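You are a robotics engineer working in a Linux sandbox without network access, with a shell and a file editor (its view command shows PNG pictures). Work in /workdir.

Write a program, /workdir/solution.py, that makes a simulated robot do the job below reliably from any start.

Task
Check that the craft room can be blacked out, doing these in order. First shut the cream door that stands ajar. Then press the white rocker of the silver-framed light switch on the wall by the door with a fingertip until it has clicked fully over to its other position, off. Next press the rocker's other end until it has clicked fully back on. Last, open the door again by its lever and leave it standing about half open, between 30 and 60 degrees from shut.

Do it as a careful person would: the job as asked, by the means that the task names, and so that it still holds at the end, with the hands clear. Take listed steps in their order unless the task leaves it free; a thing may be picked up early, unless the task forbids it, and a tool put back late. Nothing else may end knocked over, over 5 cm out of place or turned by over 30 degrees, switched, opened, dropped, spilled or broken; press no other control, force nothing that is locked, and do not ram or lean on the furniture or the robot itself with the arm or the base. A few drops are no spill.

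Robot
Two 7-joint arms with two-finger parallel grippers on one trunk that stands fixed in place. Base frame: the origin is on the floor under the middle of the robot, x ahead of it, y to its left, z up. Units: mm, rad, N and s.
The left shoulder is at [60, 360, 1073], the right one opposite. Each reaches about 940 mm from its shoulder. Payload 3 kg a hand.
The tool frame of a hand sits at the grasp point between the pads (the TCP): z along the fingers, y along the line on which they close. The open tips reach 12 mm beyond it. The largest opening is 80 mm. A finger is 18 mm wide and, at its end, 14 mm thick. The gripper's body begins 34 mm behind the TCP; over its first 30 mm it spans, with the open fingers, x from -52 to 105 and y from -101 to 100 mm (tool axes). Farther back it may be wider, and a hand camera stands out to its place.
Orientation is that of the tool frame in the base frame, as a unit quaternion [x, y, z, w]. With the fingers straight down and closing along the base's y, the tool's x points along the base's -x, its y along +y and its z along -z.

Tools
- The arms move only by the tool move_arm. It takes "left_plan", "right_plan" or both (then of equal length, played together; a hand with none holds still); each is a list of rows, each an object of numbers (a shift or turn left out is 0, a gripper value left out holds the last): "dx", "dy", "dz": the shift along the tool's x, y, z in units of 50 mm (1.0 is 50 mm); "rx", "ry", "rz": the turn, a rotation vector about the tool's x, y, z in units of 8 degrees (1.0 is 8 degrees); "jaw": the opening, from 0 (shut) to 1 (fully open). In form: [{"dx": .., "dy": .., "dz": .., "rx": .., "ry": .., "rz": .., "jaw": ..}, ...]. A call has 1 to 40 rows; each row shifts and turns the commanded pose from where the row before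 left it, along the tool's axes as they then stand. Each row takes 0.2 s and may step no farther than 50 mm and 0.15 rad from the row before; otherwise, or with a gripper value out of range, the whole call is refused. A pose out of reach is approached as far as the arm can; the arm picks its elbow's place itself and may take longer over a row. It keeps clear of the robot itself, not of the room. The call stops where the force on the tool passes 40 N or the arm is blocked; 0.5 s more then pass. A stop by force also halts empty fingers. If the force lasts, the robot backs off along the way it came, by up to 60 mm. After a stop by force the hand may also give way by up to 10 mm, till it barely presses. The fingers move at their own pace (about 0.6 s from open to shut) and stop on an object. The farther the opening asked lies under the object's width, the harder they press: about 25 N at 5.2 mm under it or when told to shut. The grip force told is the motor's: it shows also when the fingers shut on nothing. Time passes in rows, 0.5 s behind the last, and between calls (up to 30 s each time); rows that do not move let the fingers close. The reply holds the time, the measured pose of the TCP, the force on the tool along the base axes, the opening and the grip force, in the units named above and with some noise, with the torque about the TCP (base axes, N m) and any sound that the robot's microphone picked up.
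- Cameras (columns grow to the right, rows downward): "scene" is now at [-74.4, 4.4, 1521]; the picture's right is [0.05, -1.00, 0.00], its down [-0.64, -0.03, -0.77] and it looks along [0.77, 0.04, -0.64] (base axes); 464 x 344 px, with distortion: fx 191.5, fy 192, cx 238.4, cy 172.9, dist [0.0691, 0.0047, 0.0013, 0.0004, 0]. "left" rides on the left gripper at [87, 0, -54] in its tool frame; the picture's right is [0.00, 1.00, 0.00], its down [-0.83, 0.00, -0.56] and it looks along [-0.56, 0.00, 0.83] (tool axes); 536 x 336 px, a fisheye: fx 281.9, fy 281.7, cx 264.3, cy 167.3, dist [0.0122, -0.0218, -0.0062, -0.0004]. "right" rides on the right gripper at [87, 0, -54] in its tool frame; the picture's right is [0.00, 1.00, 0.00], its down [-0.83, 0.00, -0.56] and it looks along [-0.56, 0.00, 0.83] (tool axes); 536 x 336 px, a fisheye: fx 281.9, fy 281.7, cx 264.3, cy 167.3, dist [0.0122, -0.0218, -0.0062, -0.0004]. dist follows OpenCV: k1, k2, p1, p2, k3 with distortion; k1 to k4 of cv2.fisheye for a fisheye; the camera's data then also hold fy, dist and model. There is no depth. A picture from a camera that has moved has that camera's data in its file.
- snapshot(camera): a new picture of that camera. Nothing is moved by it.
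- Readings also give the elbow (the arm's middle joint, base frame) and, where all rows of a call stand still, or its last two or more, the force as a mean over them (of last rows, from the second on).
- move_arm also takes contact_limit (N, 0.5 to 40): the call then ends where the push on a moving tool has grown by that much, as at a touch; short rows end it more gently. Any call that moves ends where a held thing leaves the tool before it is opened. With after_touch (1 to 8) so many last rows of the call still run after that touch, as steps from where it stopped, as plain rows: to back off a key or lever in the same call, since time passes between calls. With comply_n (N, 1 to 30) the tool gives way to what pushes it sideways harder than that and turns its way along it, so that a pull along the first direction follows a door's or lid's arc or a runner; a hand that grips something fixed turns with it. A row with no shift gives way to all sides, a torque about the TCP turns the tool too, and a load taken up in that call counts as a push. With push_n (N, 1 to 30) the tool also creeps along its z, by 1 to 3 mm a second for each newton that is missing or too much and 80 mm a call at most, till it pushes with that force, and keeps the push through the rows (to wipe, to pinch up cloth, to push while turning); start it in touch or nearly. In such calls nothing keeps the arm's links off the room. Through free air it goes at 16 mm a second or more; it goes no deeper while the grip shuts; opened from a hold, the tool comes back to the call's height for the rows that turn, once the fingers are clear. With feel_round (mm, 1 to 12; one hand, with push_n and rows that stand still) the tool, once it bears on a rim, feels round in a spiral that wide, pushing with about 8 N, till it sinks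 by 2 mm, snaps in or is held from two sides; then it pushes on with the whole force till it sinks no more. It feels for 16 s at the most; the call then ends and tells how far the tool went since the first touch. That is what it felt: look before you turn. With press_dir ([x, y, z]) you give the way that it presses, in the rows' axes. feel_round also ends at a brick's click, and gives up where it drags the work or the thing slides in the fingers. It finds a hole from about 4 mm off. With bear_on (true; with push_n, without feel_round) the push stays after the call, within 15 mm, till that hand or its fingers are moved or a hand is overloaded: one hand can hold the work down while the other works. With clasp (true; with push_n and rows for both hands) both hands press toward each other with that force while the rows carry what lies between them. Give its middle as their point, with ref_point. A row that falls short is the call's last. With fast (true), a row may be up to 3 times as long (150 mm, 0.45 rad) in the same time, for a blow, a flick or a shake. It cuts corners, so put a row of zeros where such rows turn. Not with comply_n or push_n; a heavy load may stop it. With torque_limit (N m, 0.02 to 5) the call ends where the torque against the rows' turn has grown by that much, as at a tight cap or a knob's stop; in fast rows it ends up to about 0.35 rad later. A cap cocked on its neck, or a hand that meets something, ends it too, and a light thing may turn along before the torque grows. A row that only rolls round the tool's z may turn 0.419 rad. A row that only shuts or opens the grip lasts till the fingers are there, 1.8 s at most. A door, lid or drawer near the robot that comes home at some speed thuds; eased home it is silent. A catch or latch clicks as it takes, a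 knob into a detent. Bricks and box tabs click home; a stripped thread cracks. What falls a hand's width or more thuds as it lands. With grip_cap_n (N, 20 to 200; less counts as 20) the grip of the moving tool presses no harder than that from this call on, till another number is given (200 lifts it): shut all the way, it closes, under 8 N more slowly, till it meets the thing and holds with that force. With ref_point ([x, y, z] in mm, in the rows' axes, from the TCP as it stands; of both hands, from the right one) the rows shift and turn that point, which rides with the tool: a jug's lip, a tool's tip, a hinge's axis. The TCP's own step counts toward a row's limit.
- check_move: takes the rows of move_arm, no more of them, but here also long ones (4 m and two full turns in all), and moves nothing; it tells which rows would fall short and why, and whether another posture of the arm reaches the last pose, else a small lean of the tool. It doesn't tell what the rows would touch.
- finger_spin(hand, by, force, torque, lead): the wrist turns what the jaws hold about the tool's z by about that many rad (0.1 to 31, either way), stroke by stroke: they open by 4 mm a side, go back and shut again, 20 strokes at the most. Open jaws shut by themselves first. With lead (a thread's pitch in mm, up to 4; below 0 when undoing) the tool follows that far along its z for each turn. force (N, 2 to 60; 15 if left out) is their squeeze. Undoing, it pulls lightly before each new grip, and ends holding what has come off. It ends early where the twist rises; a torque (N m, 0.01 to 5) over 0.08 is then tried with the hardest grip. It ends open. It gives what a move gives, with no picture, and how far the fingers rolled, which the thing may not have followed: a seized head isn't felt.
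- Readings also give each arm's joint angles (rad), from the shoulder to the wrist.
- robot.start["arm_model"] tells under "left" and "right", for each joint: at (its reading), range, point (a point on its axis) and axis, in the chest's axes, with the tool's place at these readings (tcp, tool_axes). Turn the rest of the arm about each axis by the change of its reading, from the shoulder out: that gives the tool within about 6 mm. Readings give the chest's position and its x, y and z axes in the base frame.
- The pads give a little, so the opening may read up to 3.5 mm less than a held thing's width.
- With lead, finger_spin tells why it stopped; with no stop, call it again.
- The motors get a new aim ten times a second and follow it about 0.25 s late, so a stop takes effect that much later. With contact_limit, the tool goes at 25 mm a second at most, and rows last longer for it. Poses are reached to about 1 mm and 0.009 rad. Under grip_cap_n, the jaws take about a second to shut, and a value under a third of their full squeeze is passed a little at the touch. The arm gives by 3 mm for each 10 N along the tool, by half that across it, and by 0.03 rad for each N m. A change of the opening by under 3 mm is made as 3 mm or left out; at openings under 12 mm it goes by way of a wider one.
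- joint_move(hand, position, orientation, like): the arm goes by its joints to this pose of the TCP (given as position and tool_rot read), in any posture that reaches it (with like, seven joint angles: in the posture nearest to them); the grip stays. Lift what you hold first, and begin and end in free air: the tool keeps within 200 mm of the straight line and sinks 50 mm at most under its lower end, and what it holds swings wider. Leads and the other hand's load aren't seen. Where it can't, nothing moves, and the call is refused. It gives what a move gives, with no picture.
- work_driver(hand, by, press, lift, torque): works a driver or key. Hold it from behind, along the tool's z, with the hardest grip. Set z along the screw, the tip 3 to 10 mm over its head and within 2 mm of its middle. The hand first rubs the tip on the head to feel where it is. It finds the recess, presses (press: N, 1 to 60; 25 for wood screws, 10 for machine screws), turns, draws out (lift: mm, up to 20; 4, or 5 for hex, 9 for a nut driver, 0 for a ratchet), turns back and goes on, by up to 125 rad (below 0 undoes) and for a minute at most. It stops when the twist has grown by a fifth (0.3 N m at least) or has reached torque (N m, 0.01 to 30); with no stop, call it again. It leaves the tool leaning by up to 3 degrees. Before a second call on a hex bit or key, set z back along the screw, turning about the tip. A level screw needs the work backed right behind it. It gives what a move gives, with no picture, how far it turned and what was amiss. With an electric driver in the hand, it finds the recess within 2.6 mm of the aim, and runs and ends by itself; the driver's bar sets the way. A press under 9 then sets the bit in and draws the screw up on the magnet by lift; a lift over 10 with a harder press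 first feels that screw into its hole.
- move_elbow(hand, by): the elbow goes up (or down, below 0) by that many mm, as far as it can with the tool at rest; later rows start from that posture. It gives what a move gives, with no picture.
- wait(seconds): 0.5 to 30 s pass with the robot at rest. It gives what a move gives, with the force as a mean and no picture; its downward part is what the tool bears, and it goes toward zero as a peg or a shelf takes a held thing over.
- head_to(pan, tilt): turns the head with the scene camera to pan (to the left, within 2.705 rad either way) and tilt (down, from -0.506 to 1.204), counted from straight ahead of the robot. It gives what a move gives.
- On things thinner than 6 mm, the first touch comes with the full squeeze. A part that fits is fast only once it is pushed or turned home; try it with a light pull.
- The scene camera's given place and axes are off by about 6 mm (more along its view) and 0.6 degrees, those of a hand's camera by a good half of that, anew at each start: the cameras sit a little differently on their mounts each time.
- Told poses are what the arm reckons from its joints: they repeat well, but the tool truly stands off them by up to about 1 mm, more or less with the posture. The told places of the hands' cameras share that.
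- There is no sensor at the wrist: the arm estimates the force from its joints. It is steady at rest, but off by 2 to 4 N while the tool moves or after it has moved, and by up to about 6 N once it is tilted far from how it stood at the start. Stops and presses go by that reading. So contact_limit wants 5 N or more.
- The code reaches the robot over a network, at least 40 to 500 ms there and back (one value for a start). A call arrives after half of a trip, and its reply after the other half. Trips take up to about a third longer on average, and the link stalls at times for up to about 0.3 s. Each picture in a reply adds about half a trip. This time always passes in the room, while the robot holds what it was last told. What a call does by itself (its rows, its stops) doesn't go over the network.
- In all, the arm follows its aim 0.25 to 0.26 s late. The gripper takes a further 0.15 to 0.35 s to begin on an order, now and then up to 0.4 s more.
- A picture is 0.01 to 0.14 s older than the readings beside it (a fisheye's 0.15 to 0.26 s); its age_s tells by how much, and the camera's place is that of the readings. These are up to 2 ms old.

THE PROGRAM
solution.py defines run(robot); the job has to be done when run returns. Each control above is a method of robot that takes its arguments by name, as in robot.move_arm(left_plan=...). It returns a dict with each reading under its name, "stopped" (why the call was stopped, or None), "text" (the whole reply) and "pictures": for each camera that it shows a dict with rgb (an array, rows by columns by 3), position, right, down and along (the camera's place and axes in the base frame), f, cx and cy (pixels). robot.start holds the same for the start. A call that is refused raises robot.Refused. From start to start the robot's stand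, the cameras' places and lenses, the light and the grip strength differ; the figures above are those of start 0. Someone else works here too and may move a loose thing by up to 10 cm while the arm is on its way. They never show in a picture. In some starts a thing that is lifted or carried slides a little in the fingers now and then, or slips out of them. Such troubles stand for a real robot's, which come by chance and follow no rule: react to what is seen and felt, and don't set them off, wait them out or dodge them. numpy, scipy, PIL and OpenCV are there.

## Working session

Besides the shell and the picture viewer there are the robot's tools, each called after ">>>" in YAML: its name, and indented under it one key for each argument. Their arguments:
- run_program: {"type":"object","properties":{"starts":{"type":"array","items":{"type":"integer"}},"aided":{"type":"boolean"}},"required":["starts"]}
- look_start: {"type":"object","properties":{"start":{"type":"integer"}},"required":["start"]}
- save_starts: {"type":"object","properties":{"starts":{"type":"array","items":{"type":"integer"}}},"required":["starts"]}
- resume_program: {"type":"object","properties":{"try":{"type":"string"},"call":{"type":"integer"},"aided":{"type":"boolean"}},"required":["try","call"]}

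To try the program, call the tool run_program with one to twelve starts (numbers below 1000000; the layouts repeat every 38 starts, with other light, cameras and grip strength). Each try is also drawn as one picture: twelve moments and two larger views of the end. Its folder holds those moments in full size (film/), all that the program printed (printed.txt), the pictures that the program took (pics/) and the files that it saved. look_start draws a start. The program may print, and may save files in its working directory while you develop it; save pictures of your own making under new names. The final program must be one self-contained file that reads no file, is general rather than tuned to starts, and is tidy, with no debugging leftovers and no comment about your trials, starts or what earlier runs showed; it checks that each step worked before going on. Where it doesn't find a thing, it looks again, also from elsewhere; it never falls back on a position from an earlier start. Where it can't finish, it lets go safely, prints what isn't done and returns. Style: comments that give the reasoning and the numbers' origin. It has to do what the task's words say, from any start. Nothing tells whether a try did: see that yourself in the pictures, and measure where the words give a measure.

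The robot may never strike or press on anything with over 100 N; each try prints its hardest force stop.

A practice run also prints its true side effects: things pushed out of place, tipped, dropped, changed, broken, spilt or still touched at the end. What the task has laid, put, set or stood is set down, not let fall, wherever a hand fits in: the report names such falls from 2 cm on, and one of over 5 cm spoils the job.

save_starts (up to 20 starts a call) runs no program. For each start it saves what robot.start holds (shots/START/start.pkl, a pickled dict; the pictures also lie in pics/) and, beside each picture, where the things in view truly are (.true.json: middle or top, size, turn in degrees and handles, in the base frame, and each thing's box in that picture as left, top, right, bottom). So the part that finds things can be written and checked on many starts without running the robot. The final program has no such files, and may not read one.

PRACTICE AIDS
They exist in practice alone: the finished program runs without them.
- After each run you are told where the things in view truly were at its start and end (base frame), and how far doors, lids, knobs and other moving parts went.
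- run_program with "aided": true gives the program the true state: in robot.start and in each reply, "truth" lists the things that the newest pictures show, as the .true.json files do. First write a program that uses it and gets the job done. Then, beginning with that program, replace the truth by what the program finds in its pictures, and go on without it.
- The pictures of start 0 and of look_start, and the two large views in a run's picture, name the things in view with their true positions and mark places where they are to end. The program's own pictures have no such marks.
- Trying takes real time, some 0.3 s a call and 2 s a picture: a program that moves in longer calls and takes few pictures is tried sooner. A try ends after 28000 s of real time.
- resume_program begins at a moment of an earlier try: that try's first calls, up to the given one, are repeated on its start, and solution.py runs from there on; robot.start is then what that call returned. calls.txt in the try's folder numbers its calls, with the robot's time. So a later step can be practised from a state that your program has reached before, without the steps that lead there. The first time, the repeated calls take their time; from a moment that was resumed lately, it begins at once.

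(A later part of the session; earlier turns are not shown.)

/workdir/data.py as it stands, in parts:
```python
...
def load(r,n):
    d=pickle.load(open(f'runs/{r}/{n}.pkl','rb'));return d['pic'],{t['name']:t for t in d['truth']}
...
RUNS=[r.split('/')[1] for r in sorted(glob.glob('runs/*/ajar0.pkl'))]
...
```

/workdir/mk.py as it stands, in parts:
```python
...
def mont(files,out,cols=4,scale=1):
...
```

View /workdir/pics/a.png

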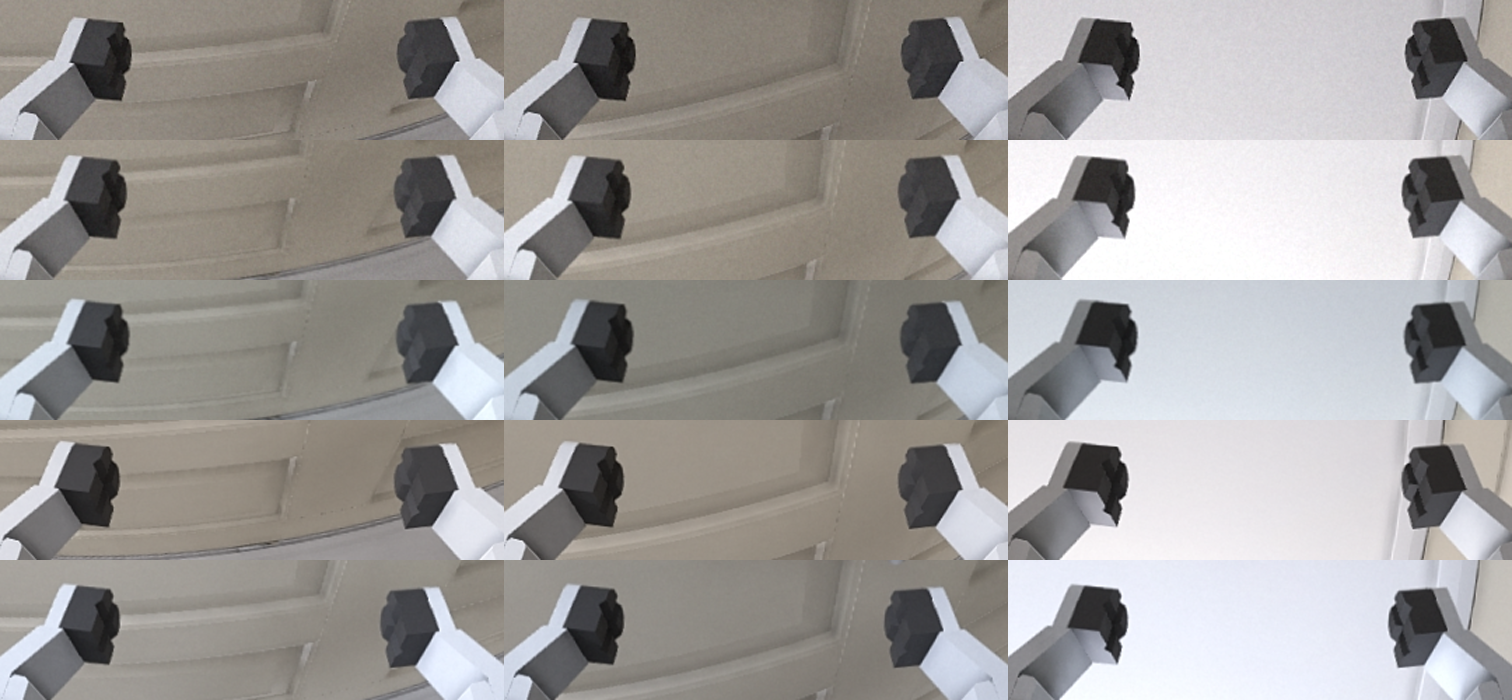

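```bash
cd /workdir && ls && cat vision.py && cat lib0.py && cat e5.py
```

```text
cam.py
data.py
e1.py
e2.py
e3.py
e4.py
e5.py
kin.py
lib0.py
mk.py
mont.py
per.py
pics
runs
shots
show.sh
solution.py
start0
t1.py
t2.py
t3.py
t4.py
t5.py
t6.py
t7.py
t8.py
tab.py
vision.py
"""Shut the door, switch the light off and on again, then open the door about half way.

The right hand does all the work; the left arm is only swung out of the door's way.
Units are mm, rad and N, in the base frame unless a comment says otherwise.
"""
import itertools

import cv2
import numpy as np
from scipy.spatial.transform import Rotation

UP = np.array([0.0, 0.0, 1.0])
DEG = np.pi / 180

# Sizes of the fittings, measured in rectified hand-camera pictures.
PLATE_HALF_WIDTH, PLATE_ABOVE, PLATE_BELOW = 20.0, 65.0, 85.0  # backplate, from the spindle
PLATE_THICKNESS = 3.0
BAR_OUT, BAR_LENGTH, BAR_RADIUS = 50.0, 125.0, 8.0  # lever bar; OUT is its axis off the door
EDGE_BEYOND_SPINDLE = 62.0  # the door's free edge
FRAME_HALF, FRAME_DEPTH = 43.0, 8.0  # the switch's square frame; its rim lies behind the rocker
ROCKER_HALF_WIDTH, ROCKER_HALF_HEIGHT = 22.0, 28.0

# The hand, in tool axes, from the robot's description.
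CAMERA_IN_TOOL = np.array([87.0, 0.0, -54.0])
# Middle of the dark patch that a fully open finger pad makes in the hand camera's picture.
PAD_IN_TOOL = np.array([2.0, 44.0, 2.0])


# ---------------------------------------------------------------- geometry

def unit(v):
    v = np.asarray(v, float)
    return v / np.linalg.norm(v, axis=-1, keepdims=True)


def turn(axis, angle):
    return Rotation.from_rotvec(np.asarray(axis, float) * angle).as_matrix()


def door_axes(heading):
    """Unit vectors along the leaf (hinge to free edge) and out of its face toward the robot.

    Heading 0 is a face square to the robot; it grows as the door swings toward the robot.
    """
    s, c = np.sin(heading), np.cos(heading)
    return np.stack([-s, -c, 0 * s], -1), np.stack([-c, s, 0 * s], -1)


# ---------------------------------------------------------------- pictures

def project(pic, points):
    """Pixels of base-frame points, by OpenCV's lens models; far off the picture if unseen."""
    offset = points - pic["position"]
    x, y, z = offset @ pic["right"], offset @ pic["down"], offset @ pic["along"]
    k = pic["dist"]
    ahead = z > 0.3 * np.hypot(x, y)  # both polynomials fold back far outside the view
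    if pic["model"] == "fisheye":
        r = np.hypot(x, y) + 1e-9
        t = np.arctan2(r, z)
        gain = t * np.polyval([k[3], k[2], k[1], k[0], 1], t * t) / r
        u, v = x * gain, y * gain
    else:
        x, y = x / np.where(ahead, z, 1), y / np.where(ahead, z, 1)
        r2 = x * x + y * y
        gain = np.polyval([k[4], k[1], k[0], 1], r2)
        u = x * gain + 2 * k[2] * x * y + k[3] * (r2 + 2 * x * x)
        v = y * gain + k[2] * (r2 + 2 * y * y) + 2 * k[3] * x * y
    pixels = np.stack([pic["f"] * u + pic["cx"], pic["fy"] * v + pic["cy"]], -1)
    return np.where(ahead[..., None], pixels, -1000.0)


def sample(pic, image, points):
    """Values of an image (in pic's pixels) at an N x M array of points; 0 outside it."""
    pixels = project(pic, points).astype(np.float32)
    return cv2.remap(image, pixels, None, cv2.INTER_LINEAR)


def log_colour(pic):
    """Logs of red/green, blue/green and brightness: gain and colour cast only shift them."""
    logs = np.log(cv2.GaussianBlur(pic["rgb"].astype(np.float32), (0, 0), 0.7) + 4)
    red, green, blue = cv2.split(logs)
    return np.dstack([red - green, blue - green, logs.mean(2)])


def surroundings(colour, size):
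    """Median of log_colour over a window of that many pixels (OpenCV wants 8 bits for it)."""
    low, span = np.float32([-0.4, -0.6, 1.0]), np.float32([0.8, 1.0, 4.6])
    coded = np.clip((colour - low) / span * 255 + 0.5, 0, 255).astype(np.uint8)
    return cv2.medianBlur(coded, size) * (span / 255) + low


def metal_map(pic):
    """0..1: how much a pixel stands out from the paint around it.

    Chrome mirrors the grey room, so its hue is about 0.15 off the cream, while the panels'
    shadows change brightness only, and by less than 0.3. Grain is about 0.02 in hue.
    The window is some three times as wide as the backplate looks in either camera.
    """
    colour = log_colour(pic)
    change = colour - surroundings(colour, 121 if pic["model"] == "fisheye" else 41)
    by_hue = (np.hypot(change[..., 0], change[..., 1]) - 0.02) / 0.06
    by_brightness = (np.abs(change[..., 2]) - 0.2) / 0.3
    return np.clip(np.maximum(by_hue, by_brightness), 0, 1).astype(np.float32)


def climb(score, pose, steps, halvings):
    """Pattern search for the best score near a pose; a step of 0 holds that number fixed."""
    moves = np.array(list(itertools.product(*[(0, -s, s) if s else (0,) for s in steps])))
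    for _ in range(halvings + 1):
        for _ in range(20):
            scores = score(pose + moves)
            best = int(np.argmax(scores))
            pose = pose + moves[best]
            if best == 0:
                break
        moves = moves / 2
    return pose, float(scores[best])


def around(poses, *offsets):
    """Each pose shifted by every combination of the offsets given for its numbers."""
    shifts = np.array(list(itertools.product(*offsets)), float)
    return (np.atleast_2d(poses)[:, None] + shifts).reshape(-1, shifts.shape[1])


def best_of(score, poses):
    """The pose with the highest score, worked out in batches that cv2.remap can take."""
    scores = np.concatenate([score(poses[i:i + 4000]) for i in range(0, len(poses), 4000)])
    return poses[np.argmax(scores)]


def place(poses, local):
    """Base-frame points (N x M) of M points (along, out, up) on things at N poses.

    A pose is (x, y, z, heading).
    """
    along, out = door_axes(poses[:, 3])
    return (poses[:, None, :3] + local[:, 0, None] * along[:, None]
            + local[:, 1, None] * out[:, None] + local[:, 2, None] * UP)


def outline(half_width, top, bottom, out, grow, count=6):
    """Points on the left, right, upper and lower side of a rectangle grown by some mm."""
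    t = (np.arange(count) + 0.5) / count
    heights, widths = bottom + t * (top - bottom), (2 * t - 1) * half_width * 0.8
    return np.array([(side * (half_width + grow), out, h) for side in (-1, 1) for h in heights]
                    + [(w, out, h) for h in (top + grow, bottom - grow) for w in widths])


# ---------------------------------------------------------------- the lever

def lever_score(views, poses, margin):
    """0..1 for each pose (spindle on the door's face): metal inside the outline, paint outside.

    The outline is sampled `margin` mm to either side; a wide margin forgives a rough pose.
    """
    inner, outer = (place(poses, outline(PLATE_HALF_WIDTH, PLATE_ABOVE, -PLATE_BELOW,
                                         PLATE_THICKNESS, grow)) for grow in (-margin, margin))
    spots = [*np.linspace(20, BAR_LENGTH - margin, 8), BAR_LENGTH + margin]
    axis = place(poses, np.array([(-s, BAR_OUT, 0) for s in spots]))
    bar, past_tip = axis[:, :-1], axis[:, -1:]
    along = door_axes(poses[:, 3])[0][:, None]
    total = 0
    for pic, metal in views:
        def mean(points):
            return sample(pic, metal, points).mean(1)
        # A round bar's outline lies square to both its axis and the line of sight.
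        side = unit(np.cross(along, bar - pic["position"]))
        flanks = sum(mean(bar + sign * side * max(BAR_RADIUS - margin, 0))
                     - mean(bar + sign * side * (BAR_RADIUS + margin)) for sign in (-1, 1)) / 2
        tip = mean(bar[:, -1:]) - mean(past_tip)
        total = total + 0.45 * (mean(inner) - mean(outer)) + 0.5 * flanks + 0.05 * tip
    return total / len(views)


def fit_lever(pics, candidates, turns=True):
    """The lever's pose and score: the best candidate, refined with ever narrower margins."""
    views = [(pic, metal_map(pic)) for pic in pics]
    soft = [(pic, cv2.GaussianBlur(metal, (0, 0), 3)) for pic, metal in views]
    pose = best_of(lambda p: lever_score(soft, p, 12), candidates)
    for maps, margin, step in ((soft, 8, 6), (views, 4, 3), (views, 2, 1)):
        steps = (step, step, step, turns * step * 0.5 * DEG)
        pose, score = climb(lambda p: lever_score(maps, p, margin), pose, steps, 2)
    return pose, score
import numpy as np, pickle
from scipy.spatial.transform import Rotation as Ro
np.set_printoptions(precision=2,suppress=True,linewidth=200)
UP=np.array([0,0,1.])
def turn(axis,a): return Ro.from_rotvec(np.asarray(axis,float)*a).as_matrix()
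class Bot:
    def __init__(s,robot):
        s.r=robot; s.last=robot.start; s.cmd={h:s.pose(h) for h in ('left','right')}
    def note(s,o):
        s.last=o; return o
    def pose(s,h):
        return np.array(s.last[h+'_position']),Ro.from_quat(s.last[h+'_tool_rot']).as_matrix()
    def rows(s,h,way,step=35,ang=0.11,jaw=None):
        p,R=s.cmd[h]; rows=[]
        for q,Q in way:
            w=Ro.from_matrix(R.T@Q).as_rotvec()
            n=int(max(1,np.ceil(np.linalg.norm(q-p)/step),np.ceil(np.linalg.norm(w)/ang)))
            d=(q-p)/n
            for i in range(n):
                t=R.T@d/50; r=w/n/np.radians(8)
                row=dict(zip(['dx','dy','dz','rx','ry','rz'],map(float,[*t,*r])))
                if jaw is not None: row['jaw']=jaw
                rows.append(row); R=R@Ro.from_rotvec(w/n).as_matrix()
            p=q
        return rows
    def go(s,h,way,step=35,ang=0.11,jaw=None,**k):
        rows=s.rows(h,way,step,ang,jaw)
        for i in range(0,len(rows),40):
            o=s.note(s.r.move_arm(**{h+'_plan':rows[i:i+40]},**k))
            if o['stopped']: break
        p,R=s.pose(h)
        s.cmd[h]=(p,R) if o['stopped'] or 'out of reach' in o['text'] or 'comply_n' in k else way[-1]
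        print(h[0],'t',o['clock'],'p',p.round(1),'err',(p-way[-1][0]).round(1),'%.3f'%Ro.from_matrix(R.T@way[-1][1]).magnitude(),'F',o[h+'_force'],'T',o[h+'_ft_torque'],'open',o[h+'_opening'],'q',np.array(o[h+'_joint angles']),s.extra(o),[t['now'] for t in o.get('truth',[])])
        return o
    def extra(s,o):
        return [l for l in o['text'].split('\n') if not l.startswith(('left_','right_','chest','head pan','clock','left joints','right joints','stops so far'))]
    def joint(s,h,p,R,like=None):
        k={} if like is None else {'like':list(like)}
        o=s.note(s.r.joint_move(hand=h,position=list(map(float,p)),orientation=list(map(float,Ro.from_matrix(R).as_quat())),**k))
        s.cmd[h]=s.pose(h)
        print('joint',h,'t',o['clock'],o[h+'_position'],o[h+'_joint angles'],o[h+'_force'],o['stopped'],s.extra(o)); return o
    def snap(s,c,name):
        o=s.r.snapshot(camera=c); pic=o['pictures'][c]
        pickle.dump({'pic':pic,'truth':o.get('truth')},open(name+'.pkl','wb'))
        return o
def aim(z,x):
    z=np.array(z,float);z/=np.linalg.norm(z);x=np.array(x,float);x-=z*(x@z);x/=np.linalg.norm(x)
    return np.c_[x,np.cross(z,x),z]
def run(robot):
    b=Bot(robot); rng=np.random.default_rng(int(robot.start['left_position'][0]*10))
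    T={t['name']:t for t in robot.start['truth']}; H=np.array(T['door']['pivot']); H[2]=0; SW=np.array(T['light switch rocker']['pivot'])
    def frame(ang):
        a=np.radians(ang);d=np.array([-np.sin(a),-np.cos(a),0]);n=np.array([-np.cos(a),np.sin(a),0])
        return H+1020*UP+720*d-4.7*n,d,n
    def tool(ang,yaw,pitch):
        _,d,n=frame(ang);return turn(-d,np.radians(pitch))@turn(UP,np.radians(yaw))@aim(-n,d)
    def grasp(ang,lev,yaw=18,pitch=15,s=80,out=50,back=-2):
        piv,d,n=frame(ang);R=tool(ang,yaw,pitch);L=turn(n,np.radians(lev))
        return piv+L@(-s*d+out*n-back*R[:,2]),L@R
    def bend(ang,back=-2): return grasp(ang,0,44,12,6,45,back)
    def view(ang,e,yaw,pitch,noise=0):
        piv,d,n=frame(ang);R=tool(ang,yaw,pitch)
        return piv+e[0]*d+e[1]*n+e[2]*UP-R@[87,0,-54]+rng.normal(0,noise,3),R
    def views(ang,name,noise):
        for i,(e,yaw,pitch) in enumerate([((40,210,150),-5,20),((130,200,30),15,10),((20,210,-60),-5,0)]):
            b.go('right',[view(ang,e,yaw,pitch,noise)]);b.snap('right',f'{name}{i}')
    p,R=b.pose('left')
    b.go('left',[(np.array([380,p[1]+30,p[2]]),R)])
    b.joint('left',[60,840,1300],turn(UP,np.pi/2)@R,like=[-1.57,-0.2,0,1.7,0,1.6,0])
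    p,R=b.pose('right')
    b.go('right',[(np.array([400,p[1],p[2]]),R),(np.array([400,-360,1280.]),R)])
    robot.head_to(pan=0.1,tilt=0.55);b.snap('scene','sc_ajar')
    b.joint('right',[370,20,1150],aim([1,-0.2,-0.2],[0,-1,0]),like=[0.7,-0.4,0.3,2.5,-1.6,1.2,0.6])
    b.snap('right','far')
    views(15,'ajar',8)
    def push(a,back=0):
        piv,d,n=frame(a);R=tool(7,0,6);return piv+150*UP+(14+back)*n,R
    b.go('right',[push(15,120),push(15,30)],jaw=0)
    b.go('right',[push(a) for a in (15,12,9,6,3,0,-2)],step=5,contact_limit=7)
    p,R=b.cmd['right']
    b.go('right',[(p+[35,0,0],R)],step=1,contact_limit=28)
    b.go('right',[push(0,120)])
    b.note(robot.move_arm(right_plan=[{'jaw':1}]))
    views(0,'shut',2)
    robot.head_to(pan=0.5,tilt=0.3);b.snap('scene','sc_shut')
    b.go('right',[(np.array([420,-50,1200.]),tool(0,-5,20))])
    R=aim([np.cos(.5),0,-np.sin(.5)],[0,0,-1])
    b.joint('right',[470,-330,1250],R,like=[0,-0.8,0,2.7,0,0.2,0])
    b.snap('right','swfar')
    b.go('right',[(SW+[-140,30,70]+rng.normal(0,5,3),R)]);b.snap('right','sw0')
    b.go('right',[(SW+[-110,-30,40]+rng.normal(0,5,3),R)]);b.snap('right','sw1')
    b.go('right',[(np.array([470,-330,1250.]),R)])
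    b.joint('right',*grasp(0,0,back=230),like=[0.6,-0.2,0.2,2.5,-2.3,0.8,0.9])
    b.go('right',[grasp(0,0,back=35)],jaw=0.7)
    b.go('right',[grasp(0,0)],step=5,contact_limit=8)
    o=b.note(robot.move_arm(right_plan=[{'jaw':0}]*2)); print(o['right_opening'],o['right_force'],o['right_finger_force'])
    b.go('right',[grasp(0,l) for l in range(4,45,4)],ang=0.08)
    b.go('right',[grasp(a,44) for a in (1,2,3)],step=5)
    b.go('right',[grasp(3,l) for l in (40,36,30,24,18,15,*range(13,-1,-1))])
    b.go('right',[grasp(x,0) for x in np.arange(4,24.)],step=15,comply_n=6)
    o=b.note(robot.move_arm(right_plan=[{'jaw':0.7}]*2))
    b.go('right',[grasp(23,0,back=45)],step=15)
    b.go('right',[view(23,(130,190,110),15,15)]);b.snap('right','mid')
    robot.head_to(pan=0.2,tilt=0.7);b.snap('scene','sc_mid')
    b.go('right',[bend(23,70),bend(23,35)])
    b.go('right',[bend(23)],step=5,contact_limit=8)
    o=b.note(robot.move_arm(right_plan=[{'jaw':0}]*2)); print(o['right_opening'],o['right_force'],o['right_finger_force'])
    b.go('right',[bend(x) for x in np.arange(24,41.)],step=15,comply_n=6)
    o=b.note(robot.move_arm(right_plan=[{'jaw':0.7}]*2))
    b.go('right',[bend(40,60)],step=15)
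    p,R=b.cmd['right']
    b.go('right',[(p+[0,-150,60],turn([0,1,0],0.4)@R),(np.array([300,-130,1150.]),aim([0.5,0,-1],[0,-1,0]))])
    robot.head_to(pan=0.3,tilt=0.8);b.snap('scene','sc_open')
```

```bash
cd /workdir && cat cam.py data.py mk.py show.sh t6.py; ls runs; ls runs/009_start6; ls shots | head -50; ls shots/0 shots/0/pics; nproc
```

```text
import numpy as np,cv2,pickle
def project(pic,P):
    d=np.asarray(P,float)-pic['position']
    x,y,z=d@pic['right'],d@pic['down'],d@pic['along'];k=pic['dist']
    if pic['model']=='fisheye':
        r=np.hypot(x,y)+1e-9;t=np.arctan2(r,z);t2=t*t
        s=t*(1+t2*(k[0]+t2*(k[1]+t2*(k[2]+t2*k[3]))))/r;u,v=x*s,y*s
    else:
        x,y=x/z,y/z;r2=x*x+y*y;s=1+r2*(k[0]+r2*(k[1]+r2*k[4]))
        u=x*s+2*k[2]*x*y+k[3]*(r2+2*x*x);v=y*s+k[2]*(r2+2*y*y)+2*k[3]*x*y
    return np.stack([pic['f']*u+pic['cx'],pic['fy']*v+pic['cy']],-1)
def rect(pic,o,a,b,ra,rb,k=3,img=None):
    A,B=np.meshgrid(np.arange(*ra,1/k),np.arange(*rb,1/k))
    uv=project(pic,o+A[...,None]*a+B[...,None]*b).astype(np.float32)
    im=cv2.remap(np.ascontiguousarray(pic['rgb'][...,::-1]) if img is None else img,uv[...,0],uv[...,1],cv2.INTER_CUBIC)
    return im
def grid(im,ra,rb,k,st=20):
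    for x in range(-400,400,st):
        if ra[0]<=x<ra[1]: cv2.line(im,(int((x-ra[0])*k),0),(int((x-ra[0])*k),8),(0,0,255),1);cv2.putText(im,str(x),(int((x-ra[0])*k)-8,20),0,0.35,(0,0,255))
        if rb[0]<=x<rb[1]: cv2.line(im,(0,int((x-rb[0])*k)),(8,int((x-rb[0])*k)),(0,0,255),1);cv2.putText(im,str(x),(10,int((x-rb[0])*k)+4),0,0.35,(0,0,255))
        for y in range(-400,400,st): cv2.circle(im,(int((x-ra[0])*k),int((y-rb[0])*k)),1,(0,0,255),-1)
    return im
import pickle,numpy as np,glob
def load(r,n):
    d=pickle.load(open(f'runs/{r}/{n}.pkl','rb'));return d['pic'],{t['name']:t for t in d['truth']}
def lev(T):
    return np.array([*T['door lever']['pivot'],np.radians(T['door']['now'])])
RUNS=[r.split('/')[1] for r in sorted(glob.glob('runs/*/ajar0.pkl'))]
np.set_printoptions(precision=1,suppress=True,linewidth=200)
import cv2,numpy as np,sys
def mont(files,out,cols=4,scale=1):
    ims=[cv2.imread(f) if isinstance(f,str) else f for f in files]
    ims=[cv2.resize(i,None,fx=scale,fy=scale,interpolation=cv2.INTER_CUBIC if scale>1 else cv2.INTER_AREA) for i in ims]
    h=max(i.shape[0] for i in ims);w=max(i.shape[1] for i in ims)
    cols=min(cols,len(ims));rows=-(-len(ims)//cols);M=np.zeros((rows*h,cols*w,3),np.uint8)
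    for k,i in enumerate(ims):
        if i.ndim==2:i=cv2.cvtColor(i,cv2.COLOR_GRAY2BGR)
        M[k//cols*h:k//cols*h+i.shape[0],k%cols*w:k%cols*w+i.shape[1]]=i
    cv2.imwrite(out,M)
if __name__=='__main__': mont(sys.argv[4:],sys.argv[1],int(sys.argv[2]),float(sys.argv[3]))
#!/bin/bash
sed -e 's/ T \[[^]]*\]//' -e 's/the commanded pose now lies[^"]*//' -e 's/the force on the tool changed by as much as was asked/touch/' -e 's/right hand out of reach, approached as far as the arm can/OOR/' $1/printed.txt | cut -c1-${2:-230}
from vision import *;from data import *;import time
def pads(pic):
    g=pic['rgb'].astype(np.float32).mean(2);out=[]
    for x0 in (95,330):
        w=g[232:315,x0:x0+105]
        m=(w<0.55*np.median(g[200:232,x0:x0+105])).astype(np.uint8)
        m=cv2.morphologyEx(m,cv2.MORPH_OPEN,np.ones((5,5),np.uint8))
        n,l,st,c=cv2.connectedComponentsWithStats(m);k=1+np.argmax(st[1:,4]);out+= [c[k,0]+x0-pic['cx'],c[k,1]+232-pic['cy'],st[k,4]]
    return np.array(out)
for r in RUNS:
    for nm in ('ajar','shut'):
        L=[load(r,f'{nm}{i}') for i in range(3)];t=lev(L[0][1]);t0=time.time()
        g=t+[10,-12,8,0.05]
        p,s=fit_lever([l[0] for l in L],around(g,*[np.arange(-24,25,8)]*3,np.array([-6,0,6])*DEG))
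        e=p-t;d,n=door_axes(t[3])
        print(r,nm,'d,n,z',np.array([e[:3]@d,e[:3]@n,e[2]]),'%.1f'%(e[3]/DEG),'%.2f'%s,'%.1fs'%(time.time()-t0),pads(L[0][0]),pads(L[1][0]))
002_start1
004_start0
005_start0
006_start0
007_start0
008_start3
008_start7
009_start22
009_start4
009_start6
ajar0.pkl
ajar1.pkl
ajar2.pkl
calls.txt
far.pkl
film
film.png
mid.pkl
pics
printed.txt
sc_ajar.pkl
sc_mid.pkl
sc_open.pkl
sc_shut.pkl
shut0.pkl
shut1.pkl
shut2.pkl
solution.py
sw0.pkl
sw1.pkl
swfar.pkl
0
1
10
11
12
13
14
15
16
17
18
19
2
20
21
22
23
24
25
26
27
28
29
3
30
31
32
33
34
35
36
37
4
5
6
7
8
9
shots/0:
pics
start.pkl

shots/0/pics:
000_left.json
000_left.png
000_left.true.json
000_right.json
000_right.png
000_right.true.json
000_scene.json
000_scene.png
000_scene.true.json
2
```

```bash
cd /workdir && python3 -c "
from data import *;from mk import mont
import cv2
ims=[]
for r in ['009_start6','009_start22']:
    for n in ['far','ajar0','ajar1','ajar2','sw0','sw1']:
        p,T=load(r,n);ims.append(p['rgb'][...,::-1].copy())
mont(ims,'pics/a.png',3,1)
ims=[]
for r in ['009_start6','009_start22']:
    for n in ['sc_ajar','sc_shut','sc_mid','sc_open']:
        p,T=load(r,n);ims.append(p['rgb'][...,::-1].copy())
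mont(ims,'pics/b.png',4,1)
print(T)
"; cat shots/0/pics/000_scene.true.json; cat runs/009_start6/calls.txt
```

```text
{'door': {'name': 'door', 'centre': [615.0, 426.0, 999.0], 'handles': [[379.0, 268.0, 978.0]], 'moves': 'turns', 'axis': [0.0, 0.0, -1.0], 'pivot': [848.0, 742.0, 1000.0], 'now': 39.9, 'shut_open': [0.0, 100.0]}, 'light switch rocker': {'name': 'light switch rocker', 'centre': [836.0, -300.0, 1143.0], 'handles': [[836.0, -300.0, 1123.0]], 'moves': 'turns', 'axis': [0.0, -1.0, 0.0], 'pivot': [837.0, -300.0, 1143.0], 'now': 7.0, 'shut_open': [-7.0, 7.0]}, 'door lever': {'name': 'door lever', 'centre': [430.0, 204.0, 1021.0], 'handles': [[390.0, 278.0, 1022.0]], 'moves': 'turns', 'axis': [-0.77, 0.64, 0.0], 'pivot': [390.0, 187.0, 1020.0], 'now': -0.0, 'shut_open': [0.0, 40.0]}}
{"time_s": 0.0, "things": [{"name": "door", "centre": [670.0, 307.0, 999.0], "handles": [[522.0, 65.0, 978.0]], "moves": "turns", "axis": [0.0, 0.0, -1.0], "pivot": [748.0, 692.0, 1000.0], "now": 15.0, "shut_open": [0.0, 100.0], "box": [68, -8, 286, 278]}, {"name": "light switch rocker", "centre": [736.0, -350.0, 1143.0], "handles": [[736.0, -350.0, 1123.0]], "moves": "turns", "axis": [0.0, -1.0, 0.0], "pivot": [737.0, -350.0, 1143.0], "now": 7.0, "shut_open": [-7.0, 7.0], "box": [321, 116, 336, 128]}, {"name": "door lever", "centre": [595.0, 28.0, 1021.0], "handles": [[528.0, 78.0, 1022.0]], "moves": "turns", "axis": [-0.97, 0.26, 0.0], "pivot": [566.0, -5.0, 1020.0], "now": -0.0, "shut_open": [0.0, 40.0], "box": [218, 163, 251, 174]}]}1 1.2 s move_arm
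2 5.0 s joint_move
3 7.5 s move_arm
4 8.7 s head_to
5 8.8 s snapshot
6 11.4 s joint_move
7 11.5 s snapshot
8 12.7 s move_arm
9 12.7 s snapshot
10 14.2 s move_arm
11 14.3 s snapshot
12 15.7 s move_arm
13 15.8 s snapshot
14 18.4 s move_arm
15 27.0 s move_arm
16 28.3 s move_arm
17 34.7 s move_arm
18 36.2 s move_arm
19 37.6 s move_arm
20 38.8 s move_arm
21 38.8 s snapshot
22 40.3 s move_arm
23 40.4 s snapshot
24 41.8 s move_arm
25 41.9 s snapshot
26 43.2 s head_to
27 43.3 s snapshot
28 45.7 s move_arm
29 48.3 s joint_move
30 48.3 s snapshot
31 49.8 s move_arm
32 49.8 s snapshot
33 50.9 s move_arm
34 51.0 s snapshot
35 53.3 s move_arm
36 58.0 s joint_move
37 59.9 s move_arm
38 62.1 s move_arm
39 64.4 s move_arm
40 67.2 s move_arm
41 69.6 s move_arm
42 74.2 s move_arm
43 78.8 s move_arm
44 81.0 s move_arm
45 82.4 s move_arm
46 84.0 s move_arm
47 84.0 s snapshot
48 85.4 s head_to
49 85.5 s snapshot
50 87.4 s move_arm
51 89.6 s move_arm
52 91.4 s move_arm
53 95.3 s move_arm
54 96.9 s move_arm
55 98.5 s move_arm
56 101.4 s move_arm
57 102.5 s head_to
58 102.6 s snapshot
```

View /workdir/pics/a.png

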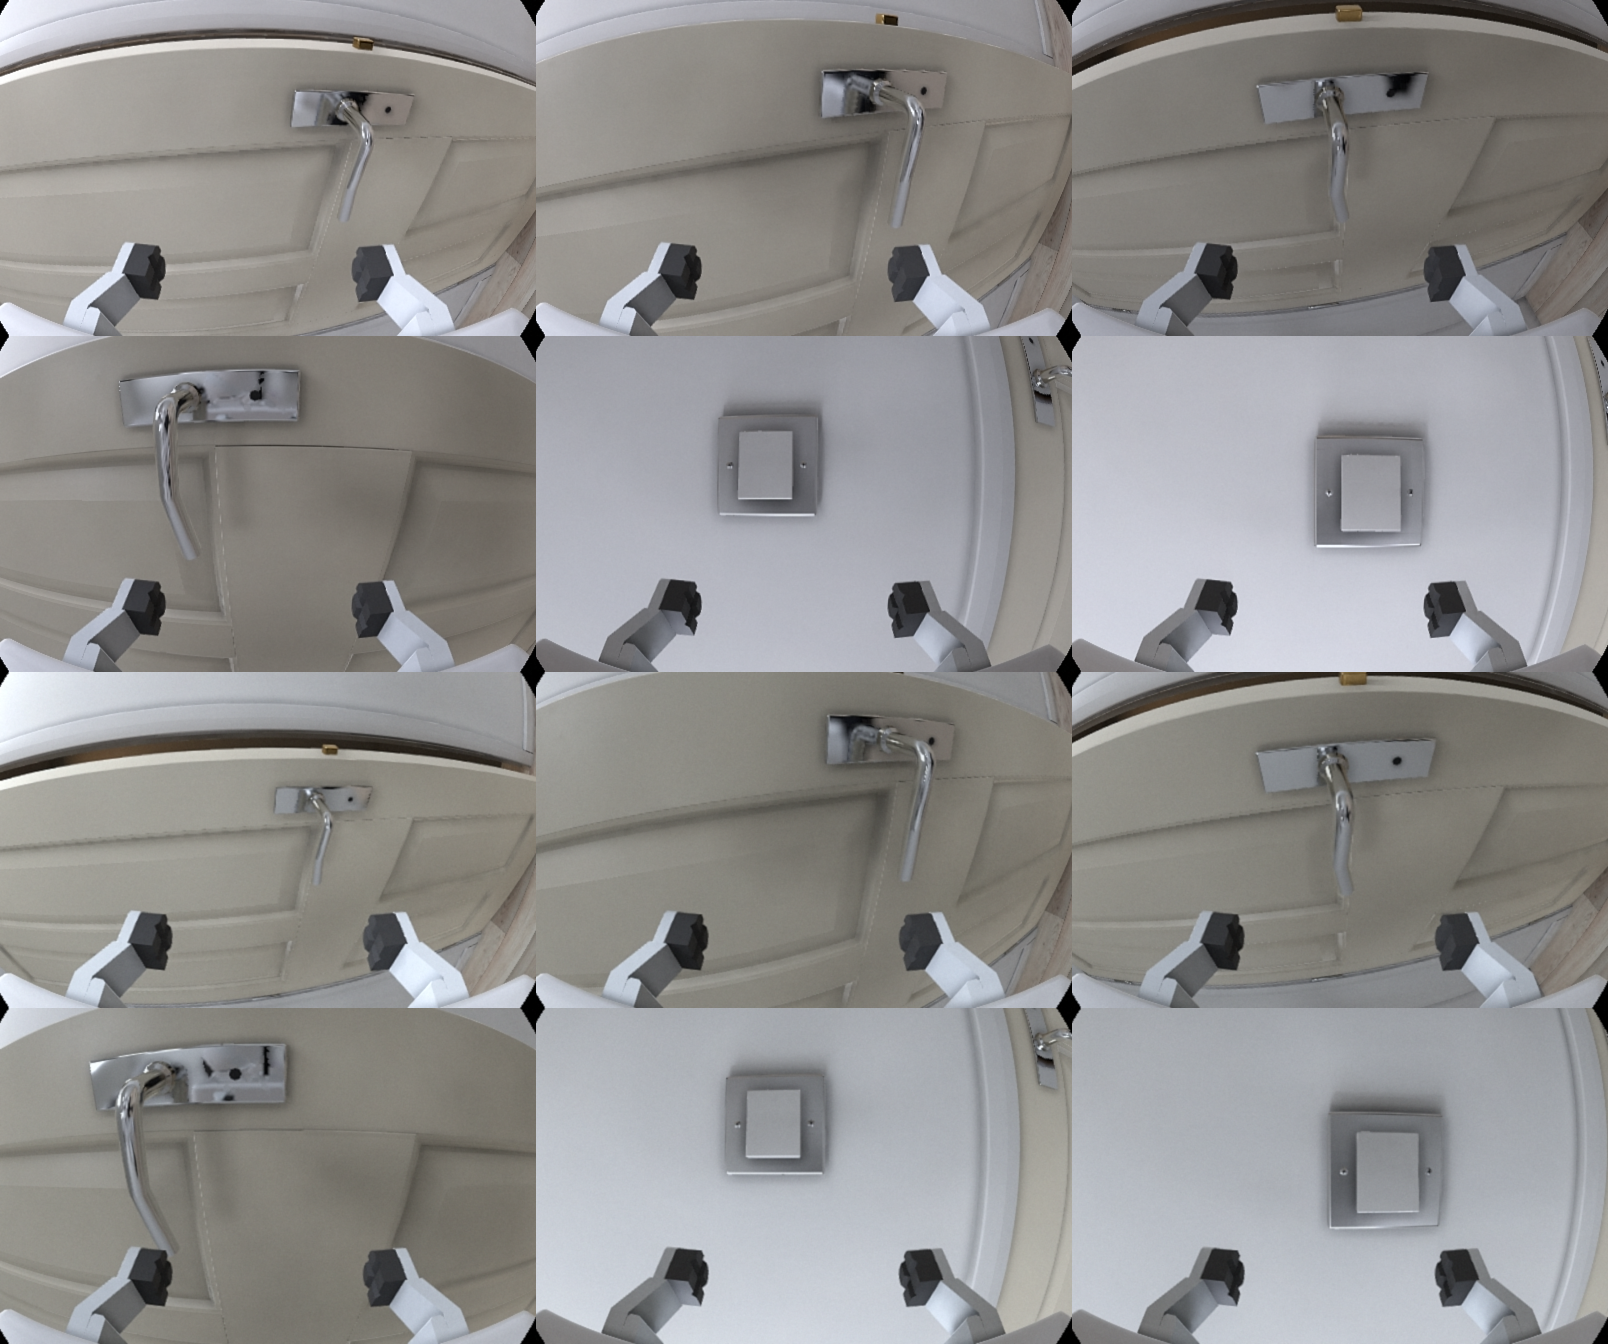

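View /workdir/pics/b.png

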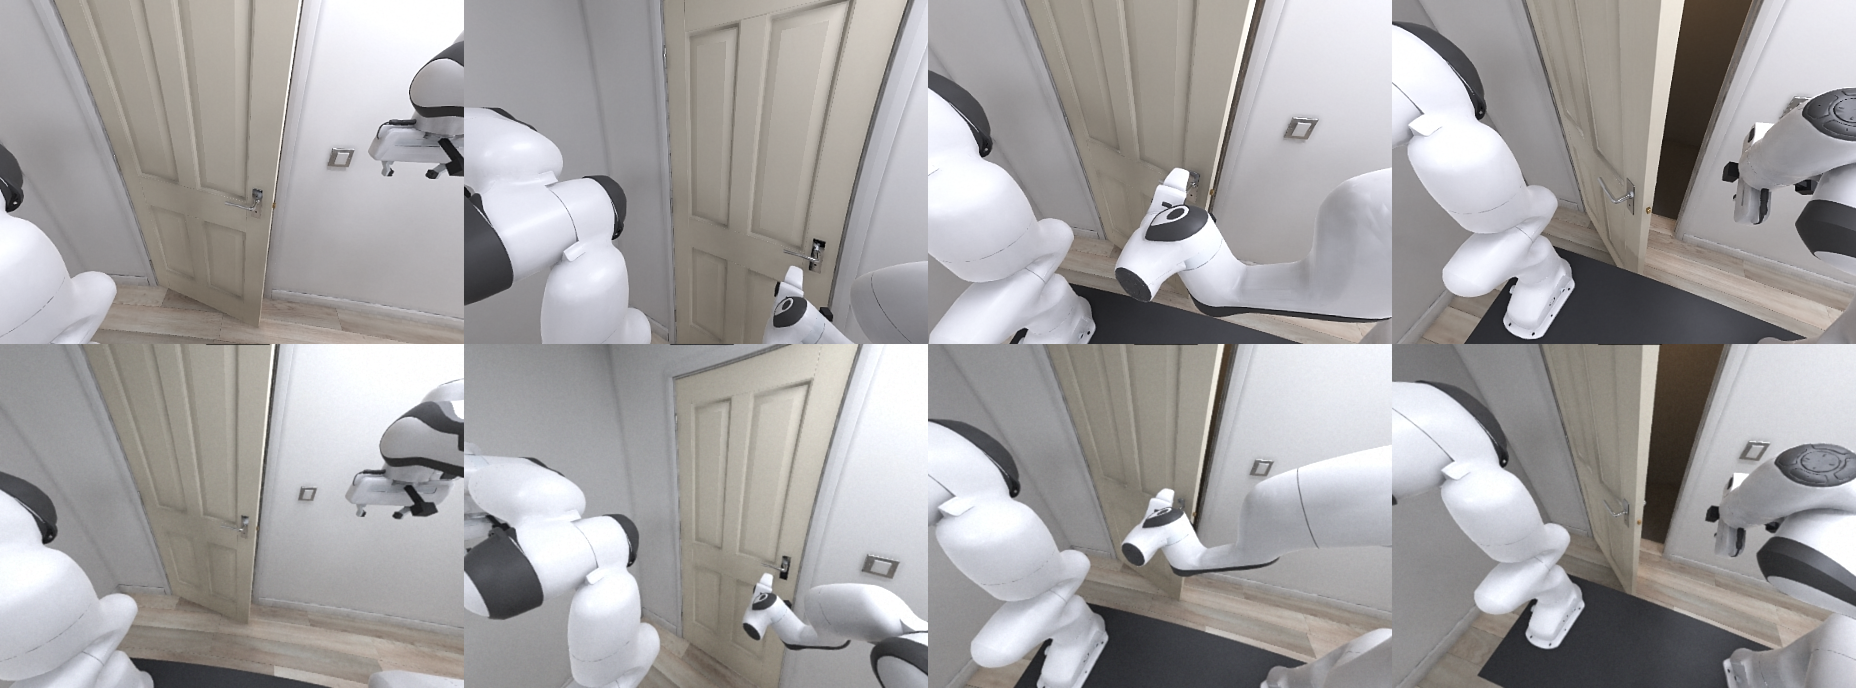

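```bash
cd /workdir && python3 -c "
from data import *;from mk import mont
import cv2
ims=[]
for r in RUNS:
    for n in ['far','ajar0']:
        try:p,T=load(r,n)
        except: continue
        ims.append(p['rgb'][225:325,70:470,::-1].copy())
mont(ims,'pics/a.png',2,2)
print(RUNS)
"
```

```text
['008_start3', '008_start7', '009_start22', '009_start4', '009_start6']
```

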